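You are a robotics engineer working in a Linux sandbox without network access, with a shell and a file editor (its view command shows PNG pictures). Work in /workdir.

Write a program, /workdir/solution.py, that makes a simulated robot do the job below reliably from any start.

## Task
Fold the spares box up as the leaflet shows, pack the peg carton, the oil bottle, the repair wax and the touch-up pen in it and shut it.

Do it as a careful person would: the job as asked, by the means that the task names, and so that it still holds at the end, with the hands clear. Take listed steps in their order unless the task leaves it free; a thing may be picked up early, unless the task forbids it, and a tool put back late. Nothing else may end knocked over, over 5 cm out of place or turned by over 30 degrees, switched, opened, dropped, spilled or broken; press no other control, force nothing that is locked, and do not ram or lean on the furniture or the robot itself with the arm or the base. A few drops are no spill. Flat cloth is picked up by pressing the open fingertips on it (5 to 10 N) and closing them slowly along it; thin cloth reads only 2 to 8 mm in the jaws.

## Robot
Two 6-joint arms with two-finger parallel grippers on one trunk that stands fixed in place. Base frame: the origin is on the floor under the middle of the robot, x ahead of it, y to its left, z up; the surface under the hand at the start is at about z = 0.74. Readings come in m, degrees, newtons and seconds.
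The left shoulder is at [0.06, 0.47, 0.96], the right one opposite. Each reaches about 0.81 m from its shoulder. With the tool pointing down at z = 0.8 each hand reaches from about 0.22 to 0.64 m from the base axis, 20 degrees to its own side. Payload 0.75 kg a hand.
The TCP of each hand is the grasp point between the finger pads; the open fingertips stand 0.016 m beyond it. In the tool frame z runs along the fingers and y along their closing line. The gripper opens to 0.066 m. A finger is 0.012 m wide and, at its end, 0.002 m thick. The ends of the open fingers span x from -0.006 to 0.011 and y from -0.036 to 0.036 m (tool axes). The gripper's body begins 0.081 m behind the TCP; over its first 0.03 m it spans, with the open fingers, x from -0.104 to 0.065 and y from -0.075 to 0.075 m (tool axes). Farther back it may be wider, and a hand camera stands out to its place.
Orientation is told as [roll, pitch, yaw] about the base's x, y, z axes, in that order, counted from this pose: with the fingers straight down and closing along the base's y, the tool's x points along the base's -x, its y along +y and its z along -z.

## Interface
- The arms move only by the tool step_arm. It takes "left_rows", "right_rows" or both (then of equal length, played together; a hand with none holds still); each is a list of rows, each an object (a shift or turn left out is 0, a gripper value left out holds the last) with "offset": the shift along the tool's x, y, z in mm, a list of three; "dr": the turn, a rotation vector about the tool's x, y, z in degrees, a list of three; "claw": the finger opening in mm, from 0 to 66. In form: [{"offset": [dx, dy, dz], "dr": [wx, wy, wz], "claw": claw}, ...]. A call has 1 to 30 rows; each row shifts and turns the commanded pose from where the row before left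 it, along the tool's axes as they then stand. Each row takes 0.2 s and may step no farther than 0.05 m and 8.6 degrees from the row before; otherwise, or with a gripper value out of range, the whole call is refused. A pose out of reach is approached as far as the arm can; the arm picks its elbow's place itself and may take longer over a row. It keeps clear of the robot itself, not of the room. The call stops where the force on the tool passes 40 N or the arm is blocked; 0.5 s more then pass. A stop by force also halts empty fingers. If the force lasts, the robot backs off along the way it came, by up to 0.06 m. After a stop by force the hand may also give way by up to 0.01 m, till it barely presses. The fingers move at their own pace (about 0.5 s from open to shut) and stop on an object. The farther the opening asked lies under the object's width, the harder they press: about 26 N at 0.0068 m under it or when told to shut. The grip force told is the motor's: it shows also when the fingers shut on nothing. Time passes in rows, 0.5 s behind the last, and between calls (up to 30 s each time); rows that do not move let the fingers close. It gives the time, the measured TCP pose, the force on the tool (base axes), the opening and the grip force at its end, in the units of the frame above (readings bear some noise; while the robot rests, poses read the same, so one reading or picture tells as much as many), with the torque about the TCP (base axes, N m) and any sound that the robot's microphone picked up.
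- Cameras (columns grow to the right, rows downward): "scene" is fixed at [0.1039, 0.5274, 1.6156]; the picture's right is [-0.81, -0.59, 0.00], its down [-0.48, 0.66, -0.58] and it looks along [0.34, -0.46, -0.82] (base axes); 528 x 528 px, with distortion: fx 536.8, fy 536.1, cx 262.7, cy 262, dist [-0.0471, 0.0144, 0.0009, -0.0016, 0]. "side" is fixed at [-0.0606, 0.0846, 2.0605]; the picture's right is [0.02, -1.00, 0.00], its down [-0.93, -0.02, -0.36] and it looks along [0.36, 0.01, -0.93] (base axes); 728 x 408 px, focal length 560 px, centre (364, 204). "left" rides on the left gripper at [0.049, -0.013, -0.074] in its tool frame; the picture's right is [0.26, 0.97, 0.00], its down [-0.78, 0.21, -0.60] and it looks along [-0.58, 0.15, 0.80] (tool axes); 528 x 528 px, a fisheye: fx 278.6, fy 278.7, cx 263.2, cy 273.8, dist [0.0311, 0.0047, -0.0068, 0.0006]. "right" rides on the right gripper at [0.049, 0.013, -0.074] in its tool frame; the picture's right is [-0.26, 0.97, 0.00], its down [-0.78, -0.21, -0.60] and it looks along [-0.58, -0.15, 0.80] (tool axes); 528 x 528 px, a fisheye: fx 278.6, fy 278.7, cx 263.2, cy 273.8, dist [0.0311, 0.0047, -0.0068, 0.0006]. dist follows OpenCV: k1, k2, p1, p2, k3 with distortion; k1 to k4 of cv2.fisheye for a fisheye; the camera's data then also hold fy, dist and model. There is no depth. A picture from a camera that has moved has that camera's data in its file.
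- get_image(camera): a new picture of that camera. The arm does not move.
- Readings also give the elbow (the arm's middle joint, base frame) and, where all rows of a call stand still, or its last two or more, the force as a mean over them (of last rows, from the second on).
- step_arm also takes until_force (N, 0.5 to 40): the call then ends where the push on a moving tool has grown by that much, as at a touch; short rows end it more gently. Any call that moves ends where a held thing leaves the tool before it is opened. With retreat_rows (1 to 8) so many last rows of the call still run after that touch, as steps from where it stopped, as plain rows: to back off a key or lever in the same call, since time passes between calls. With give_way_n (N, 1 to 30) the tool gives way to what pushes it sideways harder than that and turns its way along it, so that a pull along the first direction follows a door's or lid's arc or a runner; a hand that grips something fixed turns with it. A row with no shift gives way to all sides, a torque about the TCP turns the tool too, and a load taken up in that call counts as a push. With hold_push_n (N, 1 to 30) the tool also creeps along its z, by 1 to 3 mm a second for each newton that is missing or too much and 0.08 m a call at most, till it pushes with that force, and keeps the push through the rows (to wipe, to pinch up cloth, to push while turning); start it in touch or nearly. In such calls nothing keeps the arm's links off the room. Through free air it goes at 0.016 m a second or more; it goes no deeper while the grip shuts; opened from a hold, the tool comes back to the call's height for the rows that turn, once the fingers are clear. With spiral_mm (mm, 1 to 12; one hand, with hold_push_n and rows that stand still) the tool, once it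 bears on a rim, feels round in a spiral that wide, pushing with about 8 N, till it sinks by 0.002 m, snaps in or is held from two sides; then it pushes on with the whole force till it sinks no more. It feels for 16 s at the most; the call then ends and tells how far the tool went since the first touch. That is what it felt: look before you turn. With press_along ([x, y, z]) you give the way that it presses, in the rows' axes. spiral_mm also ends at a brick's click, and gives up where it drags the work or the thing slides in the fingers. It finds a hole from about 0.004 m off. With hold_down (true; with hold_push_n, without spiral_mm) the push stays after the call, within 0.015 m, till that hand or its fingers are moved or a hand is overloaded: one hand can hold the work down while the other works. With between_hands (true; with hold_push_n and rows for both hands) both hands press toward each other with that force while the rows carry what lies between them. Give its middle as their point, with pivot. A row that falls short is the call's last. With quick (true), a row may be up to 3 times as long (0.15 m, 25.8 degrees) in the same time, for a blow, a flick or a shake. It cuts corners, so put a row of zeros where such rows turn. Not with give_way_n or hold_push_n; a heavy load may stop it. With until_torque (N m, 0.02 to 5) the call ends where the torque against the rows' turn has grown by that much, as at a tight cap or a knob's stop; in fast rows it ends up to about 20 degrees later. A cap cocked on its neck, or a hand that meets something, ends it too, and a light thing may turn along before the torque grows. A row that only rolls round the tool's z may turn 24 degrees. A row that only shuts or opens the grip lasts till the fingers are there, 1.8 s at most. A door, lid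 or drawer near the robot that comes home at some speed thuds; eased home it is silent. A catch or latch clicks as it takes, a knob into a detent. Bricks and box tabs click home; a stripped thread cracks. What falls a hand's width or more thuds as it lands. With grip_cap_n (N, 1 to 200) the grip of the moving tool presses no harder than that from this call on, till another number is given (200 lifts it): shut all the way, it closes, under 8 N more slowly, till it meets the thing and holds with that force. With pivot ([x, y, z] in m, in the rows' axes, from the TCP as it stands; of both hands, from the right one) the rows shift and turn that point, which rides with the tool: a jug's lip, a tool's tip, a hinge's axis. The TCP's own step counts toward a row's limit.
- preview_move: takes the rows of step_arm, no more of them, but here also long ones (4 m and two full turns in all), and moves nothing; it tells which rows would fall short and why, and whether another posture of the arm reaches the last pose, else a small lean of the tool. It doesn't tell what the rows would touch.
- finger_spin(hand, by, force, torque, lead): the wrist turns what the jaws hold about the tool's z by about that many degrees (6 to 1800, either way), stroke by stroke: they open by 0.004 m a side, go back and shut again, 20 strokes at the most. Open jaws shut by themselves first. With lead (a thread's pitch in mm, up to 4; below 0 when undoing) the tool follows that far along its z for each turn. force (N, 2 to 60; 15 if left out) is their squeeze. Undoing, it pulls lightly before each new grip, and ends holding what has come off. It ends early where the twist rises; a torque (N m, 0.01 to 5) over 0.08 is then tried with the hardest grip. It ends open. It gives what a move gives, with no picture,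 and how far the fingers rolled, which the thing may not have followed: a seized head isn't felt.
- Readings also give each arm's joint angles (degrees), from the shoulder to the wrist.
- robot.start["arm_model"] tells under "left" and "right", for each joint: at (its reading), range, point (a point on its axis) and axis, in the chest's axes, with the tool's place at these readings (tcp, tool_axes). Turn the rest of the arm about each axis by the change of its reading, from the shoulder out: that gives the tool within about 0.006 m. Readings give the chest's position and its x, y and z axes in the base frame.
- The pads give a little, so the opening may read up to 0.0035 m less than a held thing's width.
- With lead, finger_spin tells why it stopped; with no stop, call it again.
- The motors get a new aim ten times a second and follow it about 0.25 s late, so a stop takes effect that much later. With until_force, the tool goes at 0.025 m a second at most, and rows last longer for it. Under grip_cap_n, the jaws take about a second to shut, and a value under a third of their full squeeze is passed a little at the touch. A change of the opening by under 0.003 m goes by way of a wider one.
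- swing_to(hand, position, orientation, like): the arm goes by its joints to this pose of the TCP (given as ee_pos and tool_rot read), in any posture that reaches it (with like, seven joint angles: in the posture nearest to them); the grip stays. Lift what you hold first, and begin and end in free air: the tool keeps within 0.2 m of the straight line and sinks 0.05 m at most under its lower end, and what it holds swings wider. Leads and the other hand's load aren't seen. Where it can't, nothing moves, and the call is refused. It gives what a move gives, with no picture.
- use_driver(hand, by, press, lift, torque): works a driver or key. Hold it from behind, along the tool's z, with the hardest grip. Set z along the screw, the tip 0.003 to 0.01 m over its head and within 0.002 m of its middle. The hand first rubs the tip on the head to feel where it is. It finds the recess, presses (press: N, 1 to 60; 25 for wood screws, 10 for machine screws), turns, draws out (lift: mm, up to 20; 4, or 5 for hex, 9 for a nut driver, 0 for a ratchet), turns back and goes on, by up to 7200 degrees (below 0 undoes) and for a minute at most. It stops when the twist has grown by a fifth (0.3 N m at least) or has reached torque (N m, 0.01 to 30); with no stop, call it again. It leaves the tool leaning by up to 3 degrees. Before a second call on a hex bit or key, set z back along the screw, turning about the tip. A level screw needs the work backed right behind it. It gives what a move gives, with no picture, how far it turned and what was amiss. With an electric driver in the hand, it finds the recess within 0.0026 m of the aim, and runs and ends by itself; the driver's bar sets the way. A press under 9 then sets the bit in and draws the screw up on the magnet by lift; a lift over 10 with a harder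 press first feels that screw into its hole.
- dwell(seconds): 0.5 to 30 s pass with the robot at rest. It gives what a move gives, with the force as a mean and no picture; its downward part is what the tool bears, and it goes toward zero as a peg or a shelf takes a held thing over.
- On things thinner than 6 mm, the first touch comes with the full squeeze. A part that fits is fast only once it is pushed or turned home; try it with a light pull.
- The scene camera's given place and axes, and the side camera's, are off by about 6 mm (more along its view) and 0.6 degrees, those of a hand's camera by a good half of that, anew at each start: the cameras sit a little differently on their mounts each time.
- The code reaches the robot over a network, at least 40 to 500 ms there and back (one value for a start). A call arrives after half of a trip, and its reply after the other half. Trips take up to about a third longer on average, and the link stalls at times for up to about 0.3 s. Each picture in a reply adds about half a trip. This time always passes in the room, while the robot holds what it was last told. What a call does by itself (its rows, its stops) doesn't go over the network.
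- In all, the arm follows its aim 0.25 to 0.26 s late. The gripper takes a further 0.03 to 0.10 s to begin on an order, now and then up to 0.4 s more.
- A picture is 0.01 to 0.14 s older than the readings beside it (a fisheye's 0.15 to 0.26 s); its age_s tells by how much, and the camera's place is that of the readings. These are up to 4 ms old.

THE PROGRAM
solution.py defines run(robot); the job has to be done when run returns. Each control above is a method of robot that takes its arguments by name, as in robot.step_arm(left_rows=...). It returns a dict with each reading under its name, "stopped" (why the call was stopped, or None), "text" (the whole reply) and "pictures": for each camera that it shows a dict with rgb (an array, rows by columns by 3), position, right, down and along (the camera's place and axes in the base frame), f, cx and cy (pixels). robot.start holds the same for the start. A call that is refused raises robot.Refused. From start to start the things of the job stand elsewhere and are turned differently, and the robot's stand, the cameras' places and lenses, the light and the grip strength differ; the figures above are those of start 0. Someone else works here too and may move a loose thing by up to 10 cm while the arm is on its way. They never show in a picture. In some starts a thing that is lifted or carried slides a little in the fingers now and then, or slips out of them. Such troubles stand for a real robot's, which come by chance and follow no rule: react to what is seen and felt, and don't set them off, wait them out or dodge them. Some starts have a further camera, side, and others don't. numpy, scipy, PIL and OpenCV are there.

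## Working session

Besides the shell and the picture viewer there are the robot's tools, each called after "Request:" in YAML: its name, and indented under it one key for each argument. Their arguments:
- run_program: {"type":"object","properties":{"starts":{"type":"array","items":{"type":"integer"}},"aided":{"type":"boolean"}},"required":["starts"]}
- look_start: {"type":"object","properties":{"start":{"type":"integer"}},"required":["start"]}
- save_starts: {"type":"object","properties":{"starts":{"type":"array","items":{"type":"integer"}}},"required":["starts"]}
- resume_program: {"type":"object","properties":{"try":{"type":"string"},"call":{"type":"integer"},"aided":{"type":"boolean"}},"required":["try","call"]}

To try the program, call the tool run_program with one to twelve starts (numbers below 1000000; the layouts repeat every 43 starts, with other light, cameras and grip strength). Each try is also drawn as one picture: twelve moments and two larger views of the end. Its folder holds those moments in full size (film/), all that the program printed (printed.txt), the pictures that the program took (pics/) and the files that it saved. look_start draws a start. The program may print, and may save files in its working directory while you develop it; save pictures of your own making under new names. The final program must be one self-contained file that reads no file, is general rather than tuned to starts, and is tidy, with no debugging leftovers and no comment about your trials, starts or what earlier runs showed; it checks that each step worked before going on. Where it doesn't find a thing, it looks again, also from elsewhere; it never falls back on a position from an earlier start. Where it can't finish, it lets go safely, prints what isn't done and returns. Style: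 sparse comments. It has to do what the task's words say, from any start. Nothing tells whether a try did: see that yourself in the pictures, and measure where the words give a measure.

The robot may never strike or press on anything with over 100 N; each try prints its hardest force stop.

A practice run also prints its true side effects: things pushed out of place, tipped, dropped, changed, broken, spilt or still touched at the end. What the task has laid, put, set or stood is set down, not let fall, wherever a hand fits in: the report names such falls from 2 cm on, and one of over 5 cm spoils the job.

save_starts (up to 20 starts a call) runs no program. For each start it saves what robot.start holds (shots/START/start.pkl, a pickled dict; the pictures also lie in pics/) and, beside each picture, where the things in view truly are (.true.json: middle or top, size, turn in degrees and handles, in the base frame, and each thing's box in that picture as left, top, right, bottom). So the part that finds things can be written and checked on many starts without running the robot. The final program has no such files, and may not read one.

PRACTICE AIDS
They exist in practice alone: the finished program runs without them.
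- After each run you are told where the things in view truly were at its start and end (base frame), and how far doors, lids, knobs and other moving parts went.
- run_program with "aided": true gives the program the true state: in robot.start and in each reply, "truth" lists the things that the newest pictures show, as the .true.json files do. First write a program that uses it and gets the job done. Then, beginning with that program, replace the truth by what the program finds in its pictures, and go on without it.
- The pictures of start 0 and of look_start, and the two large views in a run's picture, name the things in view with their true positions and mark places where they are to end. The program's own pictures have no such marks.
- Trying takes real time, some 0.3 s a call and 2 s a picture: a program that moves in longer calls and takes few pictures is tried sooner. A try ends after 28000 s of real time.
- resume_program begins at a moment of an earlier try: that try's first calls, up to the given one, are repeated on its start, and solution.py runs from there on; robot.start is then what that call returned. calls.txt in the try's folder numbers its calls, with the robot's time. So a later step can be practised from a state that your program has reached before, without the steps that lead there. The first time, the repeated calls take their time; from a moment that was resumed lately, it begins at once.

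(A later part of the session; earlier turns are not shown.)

```bash
cd /workdir; ls; wc -l src/* dev/*.py; ls runs | tail -20
```

```text
dev
pics
runs
shots
solution.py
src
start0
v
   61 src/a_base.py
   95 src/b_box.py
  147 src/c_arm.py
  149 src/d_rig.py
  354 src/f_steps.py
   35 dev/dry.py
   26 dev/feas.py
    2 dev/film.py
   62 dev/fit0.py
   23 dev/hand.py
   30 dev/kin.py
   23 dev/lay.py
   45 dev/lib0.py
   57 dev/lib1.py
   11 dev/loc.py
    7 dev/main.py
    5 dev/main1.py
    6 dev/main2.py
   10 dev/main_b.py
   10 dev/mont.py
   67 dev/old_first_steps.py
    9 dev/ov.py
  147 dev/sim.py
   11 dev/top.py
   79 dev/truth_eyes.py
   33 dev/u.py
 1504 total
024_start16
025_start16
026_start16
027_start16
028_start16
029_start16
030_start16
031_start16
032_start16
033_start16
034_start16
035_start16
036_start16
037_start16
038_start16
039_start16
040_start16
041_start16
042_start16
043_start16
```

```bash
cd /workdir; cat src/a_base.py src/b_box.py src/c_arm.py
```

```text
"""Fold the spares box, pack the four spares in it and shut it."""
import itertools
from dataclasses import dataclass, replace

import cv2
import numpy as np
from scipy import ndimage
from scipy.optimize import least_squares
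from scipy.spatial import ConvexHull, cKDTree
from scipy.spatial.transform import Rotation

TABLE = 0.74
MM = 0.001
UP = np.array([0.0, 0.0, 1.0])


class Failed(Exception):
    """A step did not work."""


def turn(vector):
    return cv2.Rodrigues(np.asarray(vector, float))[0]


def turn_between(a, b):
    return Rotation.from_matrix(a.T @ b).as_rotvec()


def rx(degrees):
    return turn(np.radians([degrees, 0, 0]))


def ry(degrees):
    return turn(np.radians([0, degrees, 0]))


def rz(degrees):
    return turn(np.radians([0, 0, degrees]))


def cos(degrees):
    return np.cos(np.radians(degrees))


def sin(degrees):
    return np.sin(np.radians(degrees))


def norm(v):
    return np.linalg.norm(v, axis=-1)


def unit(v):
    v = np.asarray(v, float)
    return v / (norm(v)[..., None] + 1e-12)


def corners(xs, ys, zs):
    return np.array(list(itertools.product(xs, ys, zs)), float)


# The box's frame, in mm: x to the far side wall, y to the front wall, z up from the table.
CARD = 3.0
HALF_X, HALF_Y, WALL, LID = 91.5, 76.6, 48.2, 142.2


def mirrored(half):
    return half + [(-x, y) for x, y in reversed(half)]


def blank_panels():
    """Each panel's parent, crease (a point, and the way out from it) and flat outline."""
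    panels = {
        'base': (None, (0, 0), (1, 0), mirrored([(91.5, -76.6), (91.5, 76.6)])),
        'front': ('base', (0, 76.6), (0, 1), mirrored([(92.5, 76.6), (92.5, 124.8)])),
        'rim': ('front', (0, 124.8), (0, 1), mirrored([(88.8, 124.8), (88.8, 131.4)])),
        'inner': ('rim', (0, 131.4), (0, 1), mirrored([(88.8, 131.4), (85.8, 175.8)])),
        'back': ('base', (0, -76.6), (0, -1), mirrored([(92.5, -124.8), (92.5, -76.6)])),
        'lid': ('back', (0, -124.8), (0, -1), mirrored([(87.7, -267), (87.7, -124.8)])),
        'flap': ('lid', (0, -267), (0, -1), mirrored([(71, -307), (82, -267)])),
    }
    for s, tag in ((1, 'far'), (-1, 'near')):
        for name, parent, point, out, outline in (
            ('side', 'base', (91.5, 0), (1, 0), [(91.5, -73.3), (139.8, -73.3), (139.8, 73.3), (91.5, 73.3)]),
            ('front ear', f'{tag} side', (116, 73.3), (0, 1),
             [(94.5, 73.3), (137.6, 73.3), (137.6, 112.5), (127.5, 131.7), (94.5, 131.7)]),
            ('back ear', f'{tag} side', (116, -73.3), (0, -1),
             [(94.5, -127.2), (128, -127.2), (137.6, -109), (137.6, -73.3), (94.5, -73.3)]),
            ('wing', 'lid', (87.7, -195), (1, 0),
             [(87.7, -259.5), (127.2, -245), (127.2, -172), (116, -151), (104, -138), (96, -132), (87.7, -130)]),
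            ('tab', 'inner', (50, 175.8), (0, 1), [(31, 175.8), (69, 175.8), (65, 178.6), (35, 178.6)]),
        ):
            panels[f'{tag} {name}'] = (parent, (s * point[0], point[1]), (s * out[0], out[1]),
                                       [(s * x, y) for x, y in outline[::s]])
    return panels


def inside(outline, points, margin=0.0):
    sides = ConvexHull(outline).equations
    return np.all(points[:, :2] @ sides[:, :2].T + sides[:, 2] <= margin, axis=1)


def grid(outline):
    ticks = [np.linspace(a, b, int((b - a) / 4) + 2) for a, b in zip(np.min(outline, 0), np.max(outline, 0))]
    points = corners(*ticks, [0])
    return points[inside(outline, points, 1)] * MM


PANELS = blank_panels()
GRIDS = {name: grid(panel[3]) for name, panel in PANELS.items()}
SIDE = {1: 'far', -1: 'near'}


@dataclass
class Box:
    x: float
    y: float
    yaw: float
    folds: dict

    @property
    def axes(self):
        return rz(self.yaw)

    def at(self, x, y, z):
        return np.array([self.x, self.y, TABLE]) + self.axes @ [x, y, z] * MM

    def local(self, point):
        return (point - [self.x, self.y, TABLE]) @ self.axes / MM

    def folded(self, folds):
        return replace(self, folds={**self.folds, **folds})

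    def frames(self):
        """For each panel, the motion from the flat blank's middle plane (m) to the base frame."""
        frames = {None: (self.axes, self.at(0, 0, CARD / 2))}
        for name, (parent, point, out, _) in PANELS.items():
            rot, shift = frames[parent]
            fold = turn(np.radians(self.folds.get(name, 0.0)) * np.array([out[1], -out[0], 0.0]))
            pivot = np.array([*point, 0.0]) * MM
            frames[name] = (rot @ fold, shift + rot @ (pivot - fold @ pivot))
        return frames

    def on(self, panel, x, y, z=0.0):
        rot, shift = self.frames()[panel]
        return rot @ [x, y, z] * MM + shift

    def raised(self, *but):
        """What a hand has to keep clear of: the raised card, but for the named panels."""
        if self.folds.get('inner', 0) > 70:
            but += ('near front ear', 'far front ear')
        points = np.vstack([GRIDS[name] @ rot.T + shift for name, (rot, shift) in self.frames().items()
                            if name and name not in but])
        return cKDTree(points[points[:, 2] > TABLE + 0.012]), 0.009


TIP = np.array([0.0025, 0.0, 0.016])
UPPER_ARM = np.array([0.0595, 0.0, 0.3])
FOREARM, HAND, REACH = 0.3, 0.1998, 0.601
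LOW = np.radians([-170, -100, 12, -168, -100, -168])
HIGH = np.radians([170, 67.5, 172, 168, 121, 168])
STIFFNESS = np.array([55, 265, 240, 40, 125, 10.0])
FRICTION = np.radians([0.2, 0.92, 0.45, 0.25, 0.3, 0.3])
SAG = np.radians([0, 0.3, 0, 0, 0.15, 0])
DOWN = np.diag([-1.0, 1.0, -1.0])
OPEN = 66.0


def hand_parts(side, claw):
    """Convex parts of a hand, from the middle between its fingertips."""
    finger = np.vstack([corners((-3, 8), (0, 2.2), [16]), corners((-20, 16), (3, 18), [-20]),
                        corners((-31, 25), (6, 27), [-50]), corners((-22, 17), (7, 27), [-78])]) + [0, claw / 2, 0]
    parts = [
        finger, finger * [1, -1, 1],
        corners((-20, 15), (-75, 75), (-103, -79)),
        corners((-35, 20), (-25, 25), (-135, -100)),
        corners((-70, -30), (-12, 12), (-130, -110)),
        np.array([[x, y, z] for x, z in ((-117, -118), (-100, -91), (-62, -110), (-78, -138)) for y in (-22, 22)]),
        corners((40, 65), (-13 * side - 11, -13 * side + 11), (-97, -74)),
        np.array([[34 * cos(a), 34 * sin(a), z] for a in range(0, 360, 45) for z in (-135, -222)]),
    ]
    return [part * MM - TIP for part in parts]


@dataclass
class Way:
    """A waypoint of the fingertips; what is left out stays as it was."""
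    at: np.ndarray = None
    axes: np.ndarray = None
    claw: float = None
    push: tuple = (0, 0, 0)
    rows: int = 1
    pace: float = 30
    by_joints: np.ndarray = None


class Arm:
    def __init__(self, name, reading):
        self.name = name
        self.side = 1 if name == 'left' else -1
        self.shoulder = np.array([0.06, 0.47 * self.side, 0.96])
        self.error = np.zeros(6)
        self.claw = OPEN
        self.read(reading)
        self.take_over()

    def read(self, reading):
        s, name = self.side, self.name
        self.tcp = np.array(reading[f'{name}_ee_pos'])
        self.tool = Rotation.from_euler('xyz', reading[f'{name}_tool_rot'], degrees=True).as_matrix() @ DOWN
        self.angles = np.radians(np.delete(reading[f'{name}_joint angles'], 2)) * [-s, 1, 1, -s, 1, -s]
        self.width = reading[f'{name}_grip_width'] / MM
        self.force = np.array(reading[f'{name}_force'])

    def take_over(self):
        """Go on from the measured pose."""
        self.command = (self.tcp, self.tool)
        self.joints = self.angles + self.error
        self.slack = np.zeros(6)
        self.trim = np.zeros(6)
        self.push = np.zeros(3)

    def forward(self, q):
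        frames = [rz(np.degrees(q[0]))]
        for axis, angle in zip((ry, ry, rz, ry, rz), np.degrees(q[1:])):
            frames.append(frames[-1] @ axis(angle))
        elbow = self.shoulder + frames[1] @ UPPER_ARM
        wrist = elbow + frames[2][:, 2] * FOREARM
        tip = wrist + frames[5] @ (TIP + HAND * UP)
        axes = np.array([frame[:, k] for frame, k in zip(frames, (2, 1, 1, 2, 1, 2))])
        levers = np.cross(axes, tip - [self.shoulder, self.shoulder, elbow, wrist, wrist, wrist])
        return tip, frames[5], levers

    def inverse(self, tip, axes, like):
        """The joint angles nearest to the given ones, or None."""
        d = tip - axes @ (TIP + HAND * UP) - self.shoulder
        upper, far = norm(UPPER_ARM), norm(d)
        if far > REACH:
            return None
        slope = np.arctan2(np.hypot(d[0], d[1]), d[2])
        q0 = np.arctan2(d[1], d[0])
        q1 = slope - np.arccos((upper ** 2 + far ** 2 - FOREARM ** 2) / (2 * upper * far))
        q1 -= np.arctan2(UPPER_ARM[0], UPPER_ARM[2])
        q2 = slope + np.arccos((FOREARM ** 2 + far ** 2 - upper ** 2) / (2 * FOREARM * far)) - q1
        w = (rz(np.degrees(q0)) @ ry(np.degrees(q1 + q2))).T @ axes
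        options = [np.array([q0, q1, q2, np.arctan2(s * w[1, 2], s * w[0, 2]), s * np.arccos(np.clip(w[2, 2], -1, 1)),
                             np.arctan2(s * w[2, 1], -s * w[2, 0])]) for s in (1, -1)]
        options = [q for q in options if np.all(q > LOW) and np.all(q < HIGH)]
        return min(options, key=lambda q: norm(q - like), default=None)

    def pose(self, error=None):
        """Where the fingertips truly are, and the hand's axes."""
        told, told_axes, _ = self.forward(self.angles)
        tip, axes, _ = self.forward(self.angles + (self.error if error is None else error))
        return tip + self.tcp + self.tool @ TIP - told, axes @ told_axes.T @ self.tool

    def aim(self):
        return self.forward(self.joints)[:2]

    def path(self, ways, q=None, claw=None):
        """Joint angles, opening and push for each row, or None where the arm can't follow."""
        q, claw, push = self.joints if q is None else q, self.claw if claw is None else claw, self.push
        steps = []
        for way in ways:
            q0, (tip, axes, _) = q, self.forward(q)
            claw = claw if way.claw is None else way.claw
            if way.by_joints is not None:
                poses = [self.forward(q0 + (way.by_joints - q0) * t) for t in np.linspace(0, 1, 7)]
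                shift = 6 * max(norm(a[0] - b[0]) for a, b in zip(poses, poses[1:]))
                spin = 6 * max(norm(turn_between(a[1], b[1])) for a, b in zip(poses, poses[1:]))
                spin = max(spin, np.abs(way.by_joints - q0).max() / 2)
            else:
                line = np.zeros(3) if way.at is None else way.at - tip
                twist = np.zeros(3) if way.axes is None else turn_between(axes, way.axes)
                shift, spin = norm(line), norm(twist)
            count = int(np.ceil(max(way.rows, shift / MM / way.pace, np.degrees(spin) / 6.5)))
            for t in np.arange(1, count + 1) / count:
                if way.by_joints is not None:
                    q = q0 + (way.by_joints - q0) * t
                else:
                    before, q = q, self.inverse(tip + line * t, axes @ turn(twist * t), q)
                    if q is None or np.abs(q - before).max() > 0.6:
                        return None
                steps.append((q, claw, push + (way.push - push) * t))
            push = np.array(way.push, float)
        return steps

    def row(self, last, q, push, limits=(np.inf, np.inf)):
        """The row from one commanded pose to the next, which makes up for the joints' softness and errors."""
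        tip, axes, _ = self.forward(q - self.error - SAG + self.forward(q)[2] @ push / STIFFNESS)
        shift, twist = last[1].T @ (tip - axes @ TIP - last[0]), turn_between(last[1], axes)
        share = 1 / max(1, norm(shift) / limits[0], np.degrees(norm(twist)) / limits[1])
        return ({'offset': (shift * share / MM).tolist(), 'dr': np.degrees(twist * share).tolist()},
                (last[0] + last[1] @ shift * share, last[1] @ turn(twist * share)))

    def rows(self, steps):
        rows = []
        for i, (q, claw, push) in enumerate(steps):
            self.slack = np.clip(self.slack + (q - self.joints) / np.radians(0.25), -1, 1) * (i < len(steps) - 1)
            self.joints, self.claw, self.push = q, claw, push
            row, self.command = self.row(self.command, q + FRICTION * self.slack + self.trim, push, (0.049, 8.5))
            rows.append({**row, 'claw': float(claw)})
        return rows
```

```bash
cd /workdir; cat src/d_rig.py dev/truth_eyes.py dev/main.py dev/mk.sh
```

```text
PLATFORM_X, PLATFORM_Z = 0.18, 0.84
CRUISE = 0.88


def surface_points(vertices, spacing):
    points = []
    for triangle in vertices[ConvexHull(vertices).simplices]:
        n = int(norm(triangle - np.roll(triangle, 1, 0)).max() / spacing) + 1
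        points.append(np.array([(i, j, n - i - j) for i in range(n + 1) for j in range(n + 1 - i)]) @ triangle / n)
    points = np.vstack(points)
    return np.vstack([points[np.unique(np.round(points / spacing), axis=0, return_index=True)[1]], vertices])


FINGERS = np.vstack([surface_points(part, 0.003) for part in hand_parts(1, 0)[:2]])


class Rig:
    """Plans and plays the moves of both arms."""

    def __init__(self, robot):
        self.robot = robot
        self.left, self.right = Arm('left', robot.start), Arm('right', robot.start)
        self.arms = (self.left, self.right)
        self.skins = {(arm, claw): np.vstack([surface_points(part, 0.012) for part in hand_parts(arm.side, claw)])
                      for arm in self.arms for claw in (0, 33, 66)}
        self.obstacles = None
        self.heard = ''

    def other(self, arm):
        return self.right if arm is self.left else self.left

    def skin(self, arm, q, claw):
        tip, axes, _ = arm.forward(q)
        return self.skins[arm, 33 * round(claw / 33)] @ axes.T + tip

    def clearance(self, arm, steps, *others):
        """The least room that the hand has on its way, less what it should keep free."""
        room = 0.02
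        for q, claw, push in steps[::-2]:
            points = self.skin(arm, q, claw)
            told = self.skin(arm, q - arm.error + arm.forward(q)[2] @ push / STIFFNESS, claw)
            body = points[self.skins[arm, 33 * round(claw / 33)][:, 2] < -0.06]
            room = min(room, np.maximum(told[:, 0] - PLATFORM_X, told[:, 2] - PLATFORM_Z).min() - 0.006,
                       body[:, 2].min() - TABLE - 0.006, norm(told - arm.shoulder).min() - 0.13,
                       *[tree.query(points, distance_upper_bound=0.04)[0].min() - margin
                         for tree, margin in ((self.obstacles, 0.012), *others)])
        return room

    def swept(self, arm, steps=None):
        """What the other hand has to keep clear of."""
        steps = steps or [(arm.joints, arm.claw, arm.push)]
        return cKDTree(np.vstack([self.skin(arm, q, claw) for q, claw, _ in steps[::-2]])), 0.014

    def options(self, arm, plans, *others):
        """For each plan and wrist posture that the arm can follow: its room, its index and its steps."""
        for index, ways in enumerate(plans):
            starts = [arm.inverse(ways[0].at, ways[0].axes, arm.joints * [1, 1, 1, 0, 0, 1] + [0, 0, 0, 0, pitch, 0])
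                      for pitch in (9, -9)]
            for q in {q[4]: q for q in starts if q is not None}.values():
                steps = arm.path(ways, q)
                if steps is not None:
                    bend = min(abs(np.degrees(step[0][4])) for step in steps)
                    room = min(self.clearance(arm, steps, *others), (bend - 12) * MM)
                    if room > -0.006:
                        yield room, index, steps

    def ranked(self, arm, plans, *others):
        """The plans with good room in their order, then the rest by their room."""
        tight = []
        for option in self.options(arm, plans, *others):
            if option[0] > 0.005:
                yield option
            else:
                tight.append(option)
        yield from sorted(tight, key=lambda option: -option[0])

    def reaches(self, arm, steps):
        rows, last = [], arm.command
        for q, _, push in steps[::-(len(steps) // 30 + 1)][::-1]:
            row, last = arm.row(last, q, push)
            rows.append(row)
        return 'fall short' not in self.robot.preview_move(**{f'{arm.name}_rows': rows})['text']

    def route(self, arm, goal, claw):
        """Waypoints to the given joint angles, over the work and past the other hand."""
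        tip, axes = arm.aim()
        end, end_axes, _ = arm.forward(goal)
        best, others = (-0.006, None), (self.swept(self.other(arm)), (self.box.raised()[0], 0.012))
        for height, back in itertools.product(CRUISE + np.array([-0.04, 0, 0.05, 0.1, 0.14]), (0, 0.04, 0.09)):
            over = [np.array([p[0], p[1] + back * arm.side, max(p[2], height)]) for p in (tip, end)]
            up, down = arm.path([Way(over[0])]), arm.path([Way(over[1])], goal)
            if up is None or down is None:
                continue
            first, last = up[-1][0], down[-1][0]
            # The wrist passes its stretched pose with the other joints at rest.
            flip = [np.r_[(first + last)[:4] / 2, np.sign(q[4]) * 0.35, (first + last)[5] / 2] for q in (first, last)]
            across = [Way(by_joints=q, claw=claw, pace=40) for q in flip * int(first[4] * last[4] < 0) + [last]]
            ways = [Way(over[0]), *across, Way(end, end_axes)]
            steps = arm.path(ways)
            if steps is None:
                continue
            low = min(self.skin(arm, q, opening)[:, 2].min() for q, opening, _ in arm.path(across, first))
            room = min(self.clearance(arm, steps[1:-1], *others), low - CRUISE + 0.055)
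            if room > 0:
                return ways
            best = max(best, (room, ways), key=lambda option: option[0])
        return best[1]

    def begin(self, arm, plans, *others):
        """Bring the hand to the start of the best plan, and return the rest of that plan."""
        for _, index, steps in itertools.islice(self.ranked(arm, plans, self.swept(self.other(arm)), *others), 8):
            ways = self.route(arm, *steps[0][:2])
            if ways and self.reaches(arm, arm.path(ways) + steps):
                self.move({arm: ways})
                return plans[index][1:]
        raise Failed(f'the {arm.name} hand has no free way')

    def move(self, plan, **options):
        paths = {arm: arm.path(ways) for arm, ways in plan.items()}
        if any(steps is None for steps in paths.values()):
            raise Failed('a pose is out of reach')
        count = max(map(len, paths.values())) + 2
        for first in range(0, count, 30):
            rows = {f'{arm.name}_rows': arm.rows((steps + steps[-1:] * count)[first:min(first + 30, count)])
                    for arm, steps in paths.items()}
            self.take(self.robot.step_arm(**rows, **options))

    def dwell(self, seconds):
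        self.take(self.robot.dwell(seconds=seconds))

    def take(self, reading):
        self.last = reading
        for arm in self.arms:
            arm.read(reading)
        self.heard += ' '.join(str(value) for key, value in reading.items() if 'sound' in key or 'heard' in key)
        short = [f'{key}: {value}' for key, value in reading.items() if 'out of reach' in key]
        if reading['stopped'] or short:
            for arm in self.arms:
                arm.take_over()
            raise Failed(reading['stopped'] or short[0])

    def correct(self, arm, along=np.eye(3), most=6.0):
        """Take up what the fingertips lag behind their aim, as far as so many newtons explain."""
        levers = arm.forward(arm.joints)[2]
        lag = along.T @ along @ (arm.aim()[0] - arm.pose()[0])
        force = along.T @ along @ np.linalg.solve(levers.T / STIFFNESS @ levers + 1e-4 * np.eye(3), lag)
        arm.trim = arm.trim + levers @ force / max(1, norm(force) / most) / STIFFNESS


import pickle, os
TN={'front':'front wall','rim':'wall top','inner':'inner wall','back':'back wall','lid':'lid','flap':'lid flap'}
for a_,b_ in(('far','left'),('near','right')):
    TN.update({f'{a_} side':f'{b_} side',f'{a_} front ear':f'{b_} front ear',f'{a_} back ear':f'{b_} back ear',f'{a_} wing':f'{b_} lid wing'})
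NT={'spares box '+v:k for k,v in TN.items()}
OFF={(0.347,0.444):dict(right=[0.2,0.2,-0.3,-0.2,0,1.0],left=[-0.9,-0.4,0.3,2.7,-0.2,-1.4]),
 (0.385,0.216):dict(right=[-1.7,-0.5,0.3,4.8,0.5,2.7],left=[-0.5,-0.2,0,2.4,-0.7,2]),
 (0.4022, 0.2062):dict(right=[-0.6,0.2,-0.5,1.2,1.8,-3],left=[-1,-0.1,0.3,3.1,-0.5,-0.4]),
 (0.3743, 0.3402):dict(right=[0,.2,-.4,1,.1,2],left=[-2.3,-.1,-.1,5,1.5,-.3])}
np.set_printoptions(precision=3,suppress=True,linewidth=160)
I_=lambda v:','.join(str(int(round(x))) for x in v)
LASTV={}
class Eyes:
    def __init__(s,rig):
        s.rig=rig; s.box=Box(0,0,0,{}); s.things={}; s.take(rig.robot.start); s.shown={}; s.log=[]
        s.local=getattr(type(rig.robot),'local',False); s.edge=rig.robot.edge if s.local else .185
        if s.local:
            for a in rig.arms: a.error=rig.robot.err[a.name]; a.take_over()
        if not s.local:
            k=min(OFF,key=lambda k:norm(rig.left.tcp[:2]-k)) if rig.robot.start['time']<1 else list(OFF)[3]; s.edge=[.185,.285,.235,.185][list(OFF).index(k)]
            for a in rig.arms: a.error=np.radians(OFF[k][a.name])*[-a.side,1,1,-a.side,1,-a.side]; a.take_over()
        if not s.local and rig.robot.start['time']>1:
            for a in rig.arms:
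                if a.tcp[2]<.78 and a.force[2]>6:
                    r=rig.robot.step_arm(**{a.name+'_rows':[{'claw':66}]*4*int(a.width>3)+[{'offset':(a.tool.T@UP*20).tolist()}]*5})
                    rig.take(rig.robot.swing_to(hand=a.name,position=r[a.name+'_ee_pos'],orientation=r[a.name+'_tool_rot'])); a.take_over()
                a.claw=float(np.clip(a.width,0,66))
        rig.obstacles=cKDTree([[s.edge+.40+z*.5,y,.74+z] for y in np.arange(-.55,.1,.008) for z in np.arange(0,.28,.008)])
    def take(s,r):
        for t in r['truth']:
            s.things[t['name']]=t
            if t['name']=='spares box': s.box=Box(*t['centre'][:2],t['yaw']%360-180,dict(s.box.folds)); s.tilt=t['tilt']
            elif t['name'] in NT:
                if LASTV.get(t['name'])!=t['now']: s.box.folds[NT[t['name']]]=t['now']
                LASTV[t['name']]=t['now'] if 'back wall' in t['name'] else None
            elif 'now' in t: print('??',t['name'])
    def look(s,cams=('left','right')):
        for c in cams:
            g=s.rig.robot.get_image(camera=c); s.take(g)
        s.rig.box=s.box
        return s.box
    def say(s,tag):
        b0=s.box; s.take(s.rig.last); b=s.box; s.box=b0; R=s.rig
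        ch={k:v for k,v in b.folds.items() if abs(v-s.shown.get(k,0))>1.5}; s.shown.update(ch)
        print(f"{R.last['time']:.0f} {tag}|L{I_(b.local(R.left.pose()[0]))} F{I_(R.left.force)}|R{I_(b.local(R.right.pose()[0]))} F{I_(R.right.force)}|B{I_([b.x*1e3,b.y*1e3,b.yaw,s.tilt])}",' '.join((''.join(w[0] for w in k.split()) if ' ' in k else k)+str(int(round(v))) for k,v in ch.items()),R.heard,R.robot.contacts() if s.local and os.environ.get('C') else '')
        R.heard=''


_choose=Rig.begin
def _why(self,arm,plans,*a,**k):
    try: return _choose(self,arm,plans,*a,**k)
    except Failed:
        o=self.other(arm); T=cKDTree(self.skin(o,o.joints,o.claw))
        for i,ways in enumerate(plans[:6]):
            msg=[]
            for pitch in(9,-9):
                q=arm.inverse(ways[0].at,ways[0].axes,arm.joints*[1,1,1,0,0,1]+[0,0,0,0,pitch,0])
                if q is None: msg.append('unreach0'); continue
                n=next((n for n in range(1,len(ways)+1) if arm.path(ways[:n],q) is None),None)
                if n: msg.append(f'unreach{n-1}'); continue
                st=arm.path(ways,q); P=[self.skin(arm,a_,c) for a_,c,_ in st]; f=lambda v:f'{min(v)*1e3:.0f}@{np.argmin(v)*100//len(v)}%'
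                msg.append(' '.join('oth'+f([min(1,t.query(p)[0].min()) for p in P]) for t,_ in ((T,0),)+a)+' obs'+f([self.obstacles.query(p)[0].min() for p in P])+' plat'+f([np.maximum(p[:,0]-.18,p[:,2]-.84).min() for p in P])+' tab'+f([p[self.skins[arm,33*round(x[1]/33)][:,2]<-.06,2].min()-TABLE for p,x in zip(P,st)])+' bend'+f([abs(np.degrees(x[0][4]))/1e3 for x in st]))
            print('why',i,ways[0].at,*dict.fromkeys(msg))
        raise
Rig.begin=_why
_reaches=Rig.reaches
def _r(self,arm,steps):
    rb=self.robot
    class P:
        def preview_move(_,**k):
            r=rb.preview_move(**k)
            if 'fall short' in r['text']:
                import re; n=int(re.search(r'row (\d+)',r['text']).group(1)); S=steps[::-(len(steps)//30+1)][::-1]; q=S[n-1][0]
                print('  PREVIEW',r['text'][:5],r['text'][27:170],'of',len(S),'q',I_(np.degrees(q)),'tip',arm.forward(q)[0])
            return r
    self.robot=P()
    try: return _reaches(self,arm,steps)
    finally: self.robot=rb
Rig.reaches=_r


def run(robot):
    j=Job(robot); j.eyes.look(('scene','side','left','right')); L,R=j.left,j.right; j.box.folds.update({k:v for k,v in {'far wing':97,'back':37,'front':90,'rim':90,'inner':90,'far side':90,'near side':90,'far back ear':92,'near back ear':92}.items() if k not in j.box.folds}); j.box.folds.setdefault('near wing',97)
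    print([(t['name'],t['centre'],t.get('now')) for t in j.eyes.things.values() if 'lid' in t['name'] or 'back w' in t['name']]); _l=j.eyes.look
    def lk(*a): _l(*a); j.box.folds['back']=28
    j.eyes.look=lk; lk(); j.wring('flap'); j.leave(L); j.eyes.look(('scene','side','left','right')); j.shut(); j.leave(L); j.eyes.look(('scene','side','left','right'))
cd /workdir; cat src/a_base.py src/b_box.py src/c_arm.py src/d_rig.py dev/truth_eyes.py src/f_*.py dev/main.py > solution.py
```

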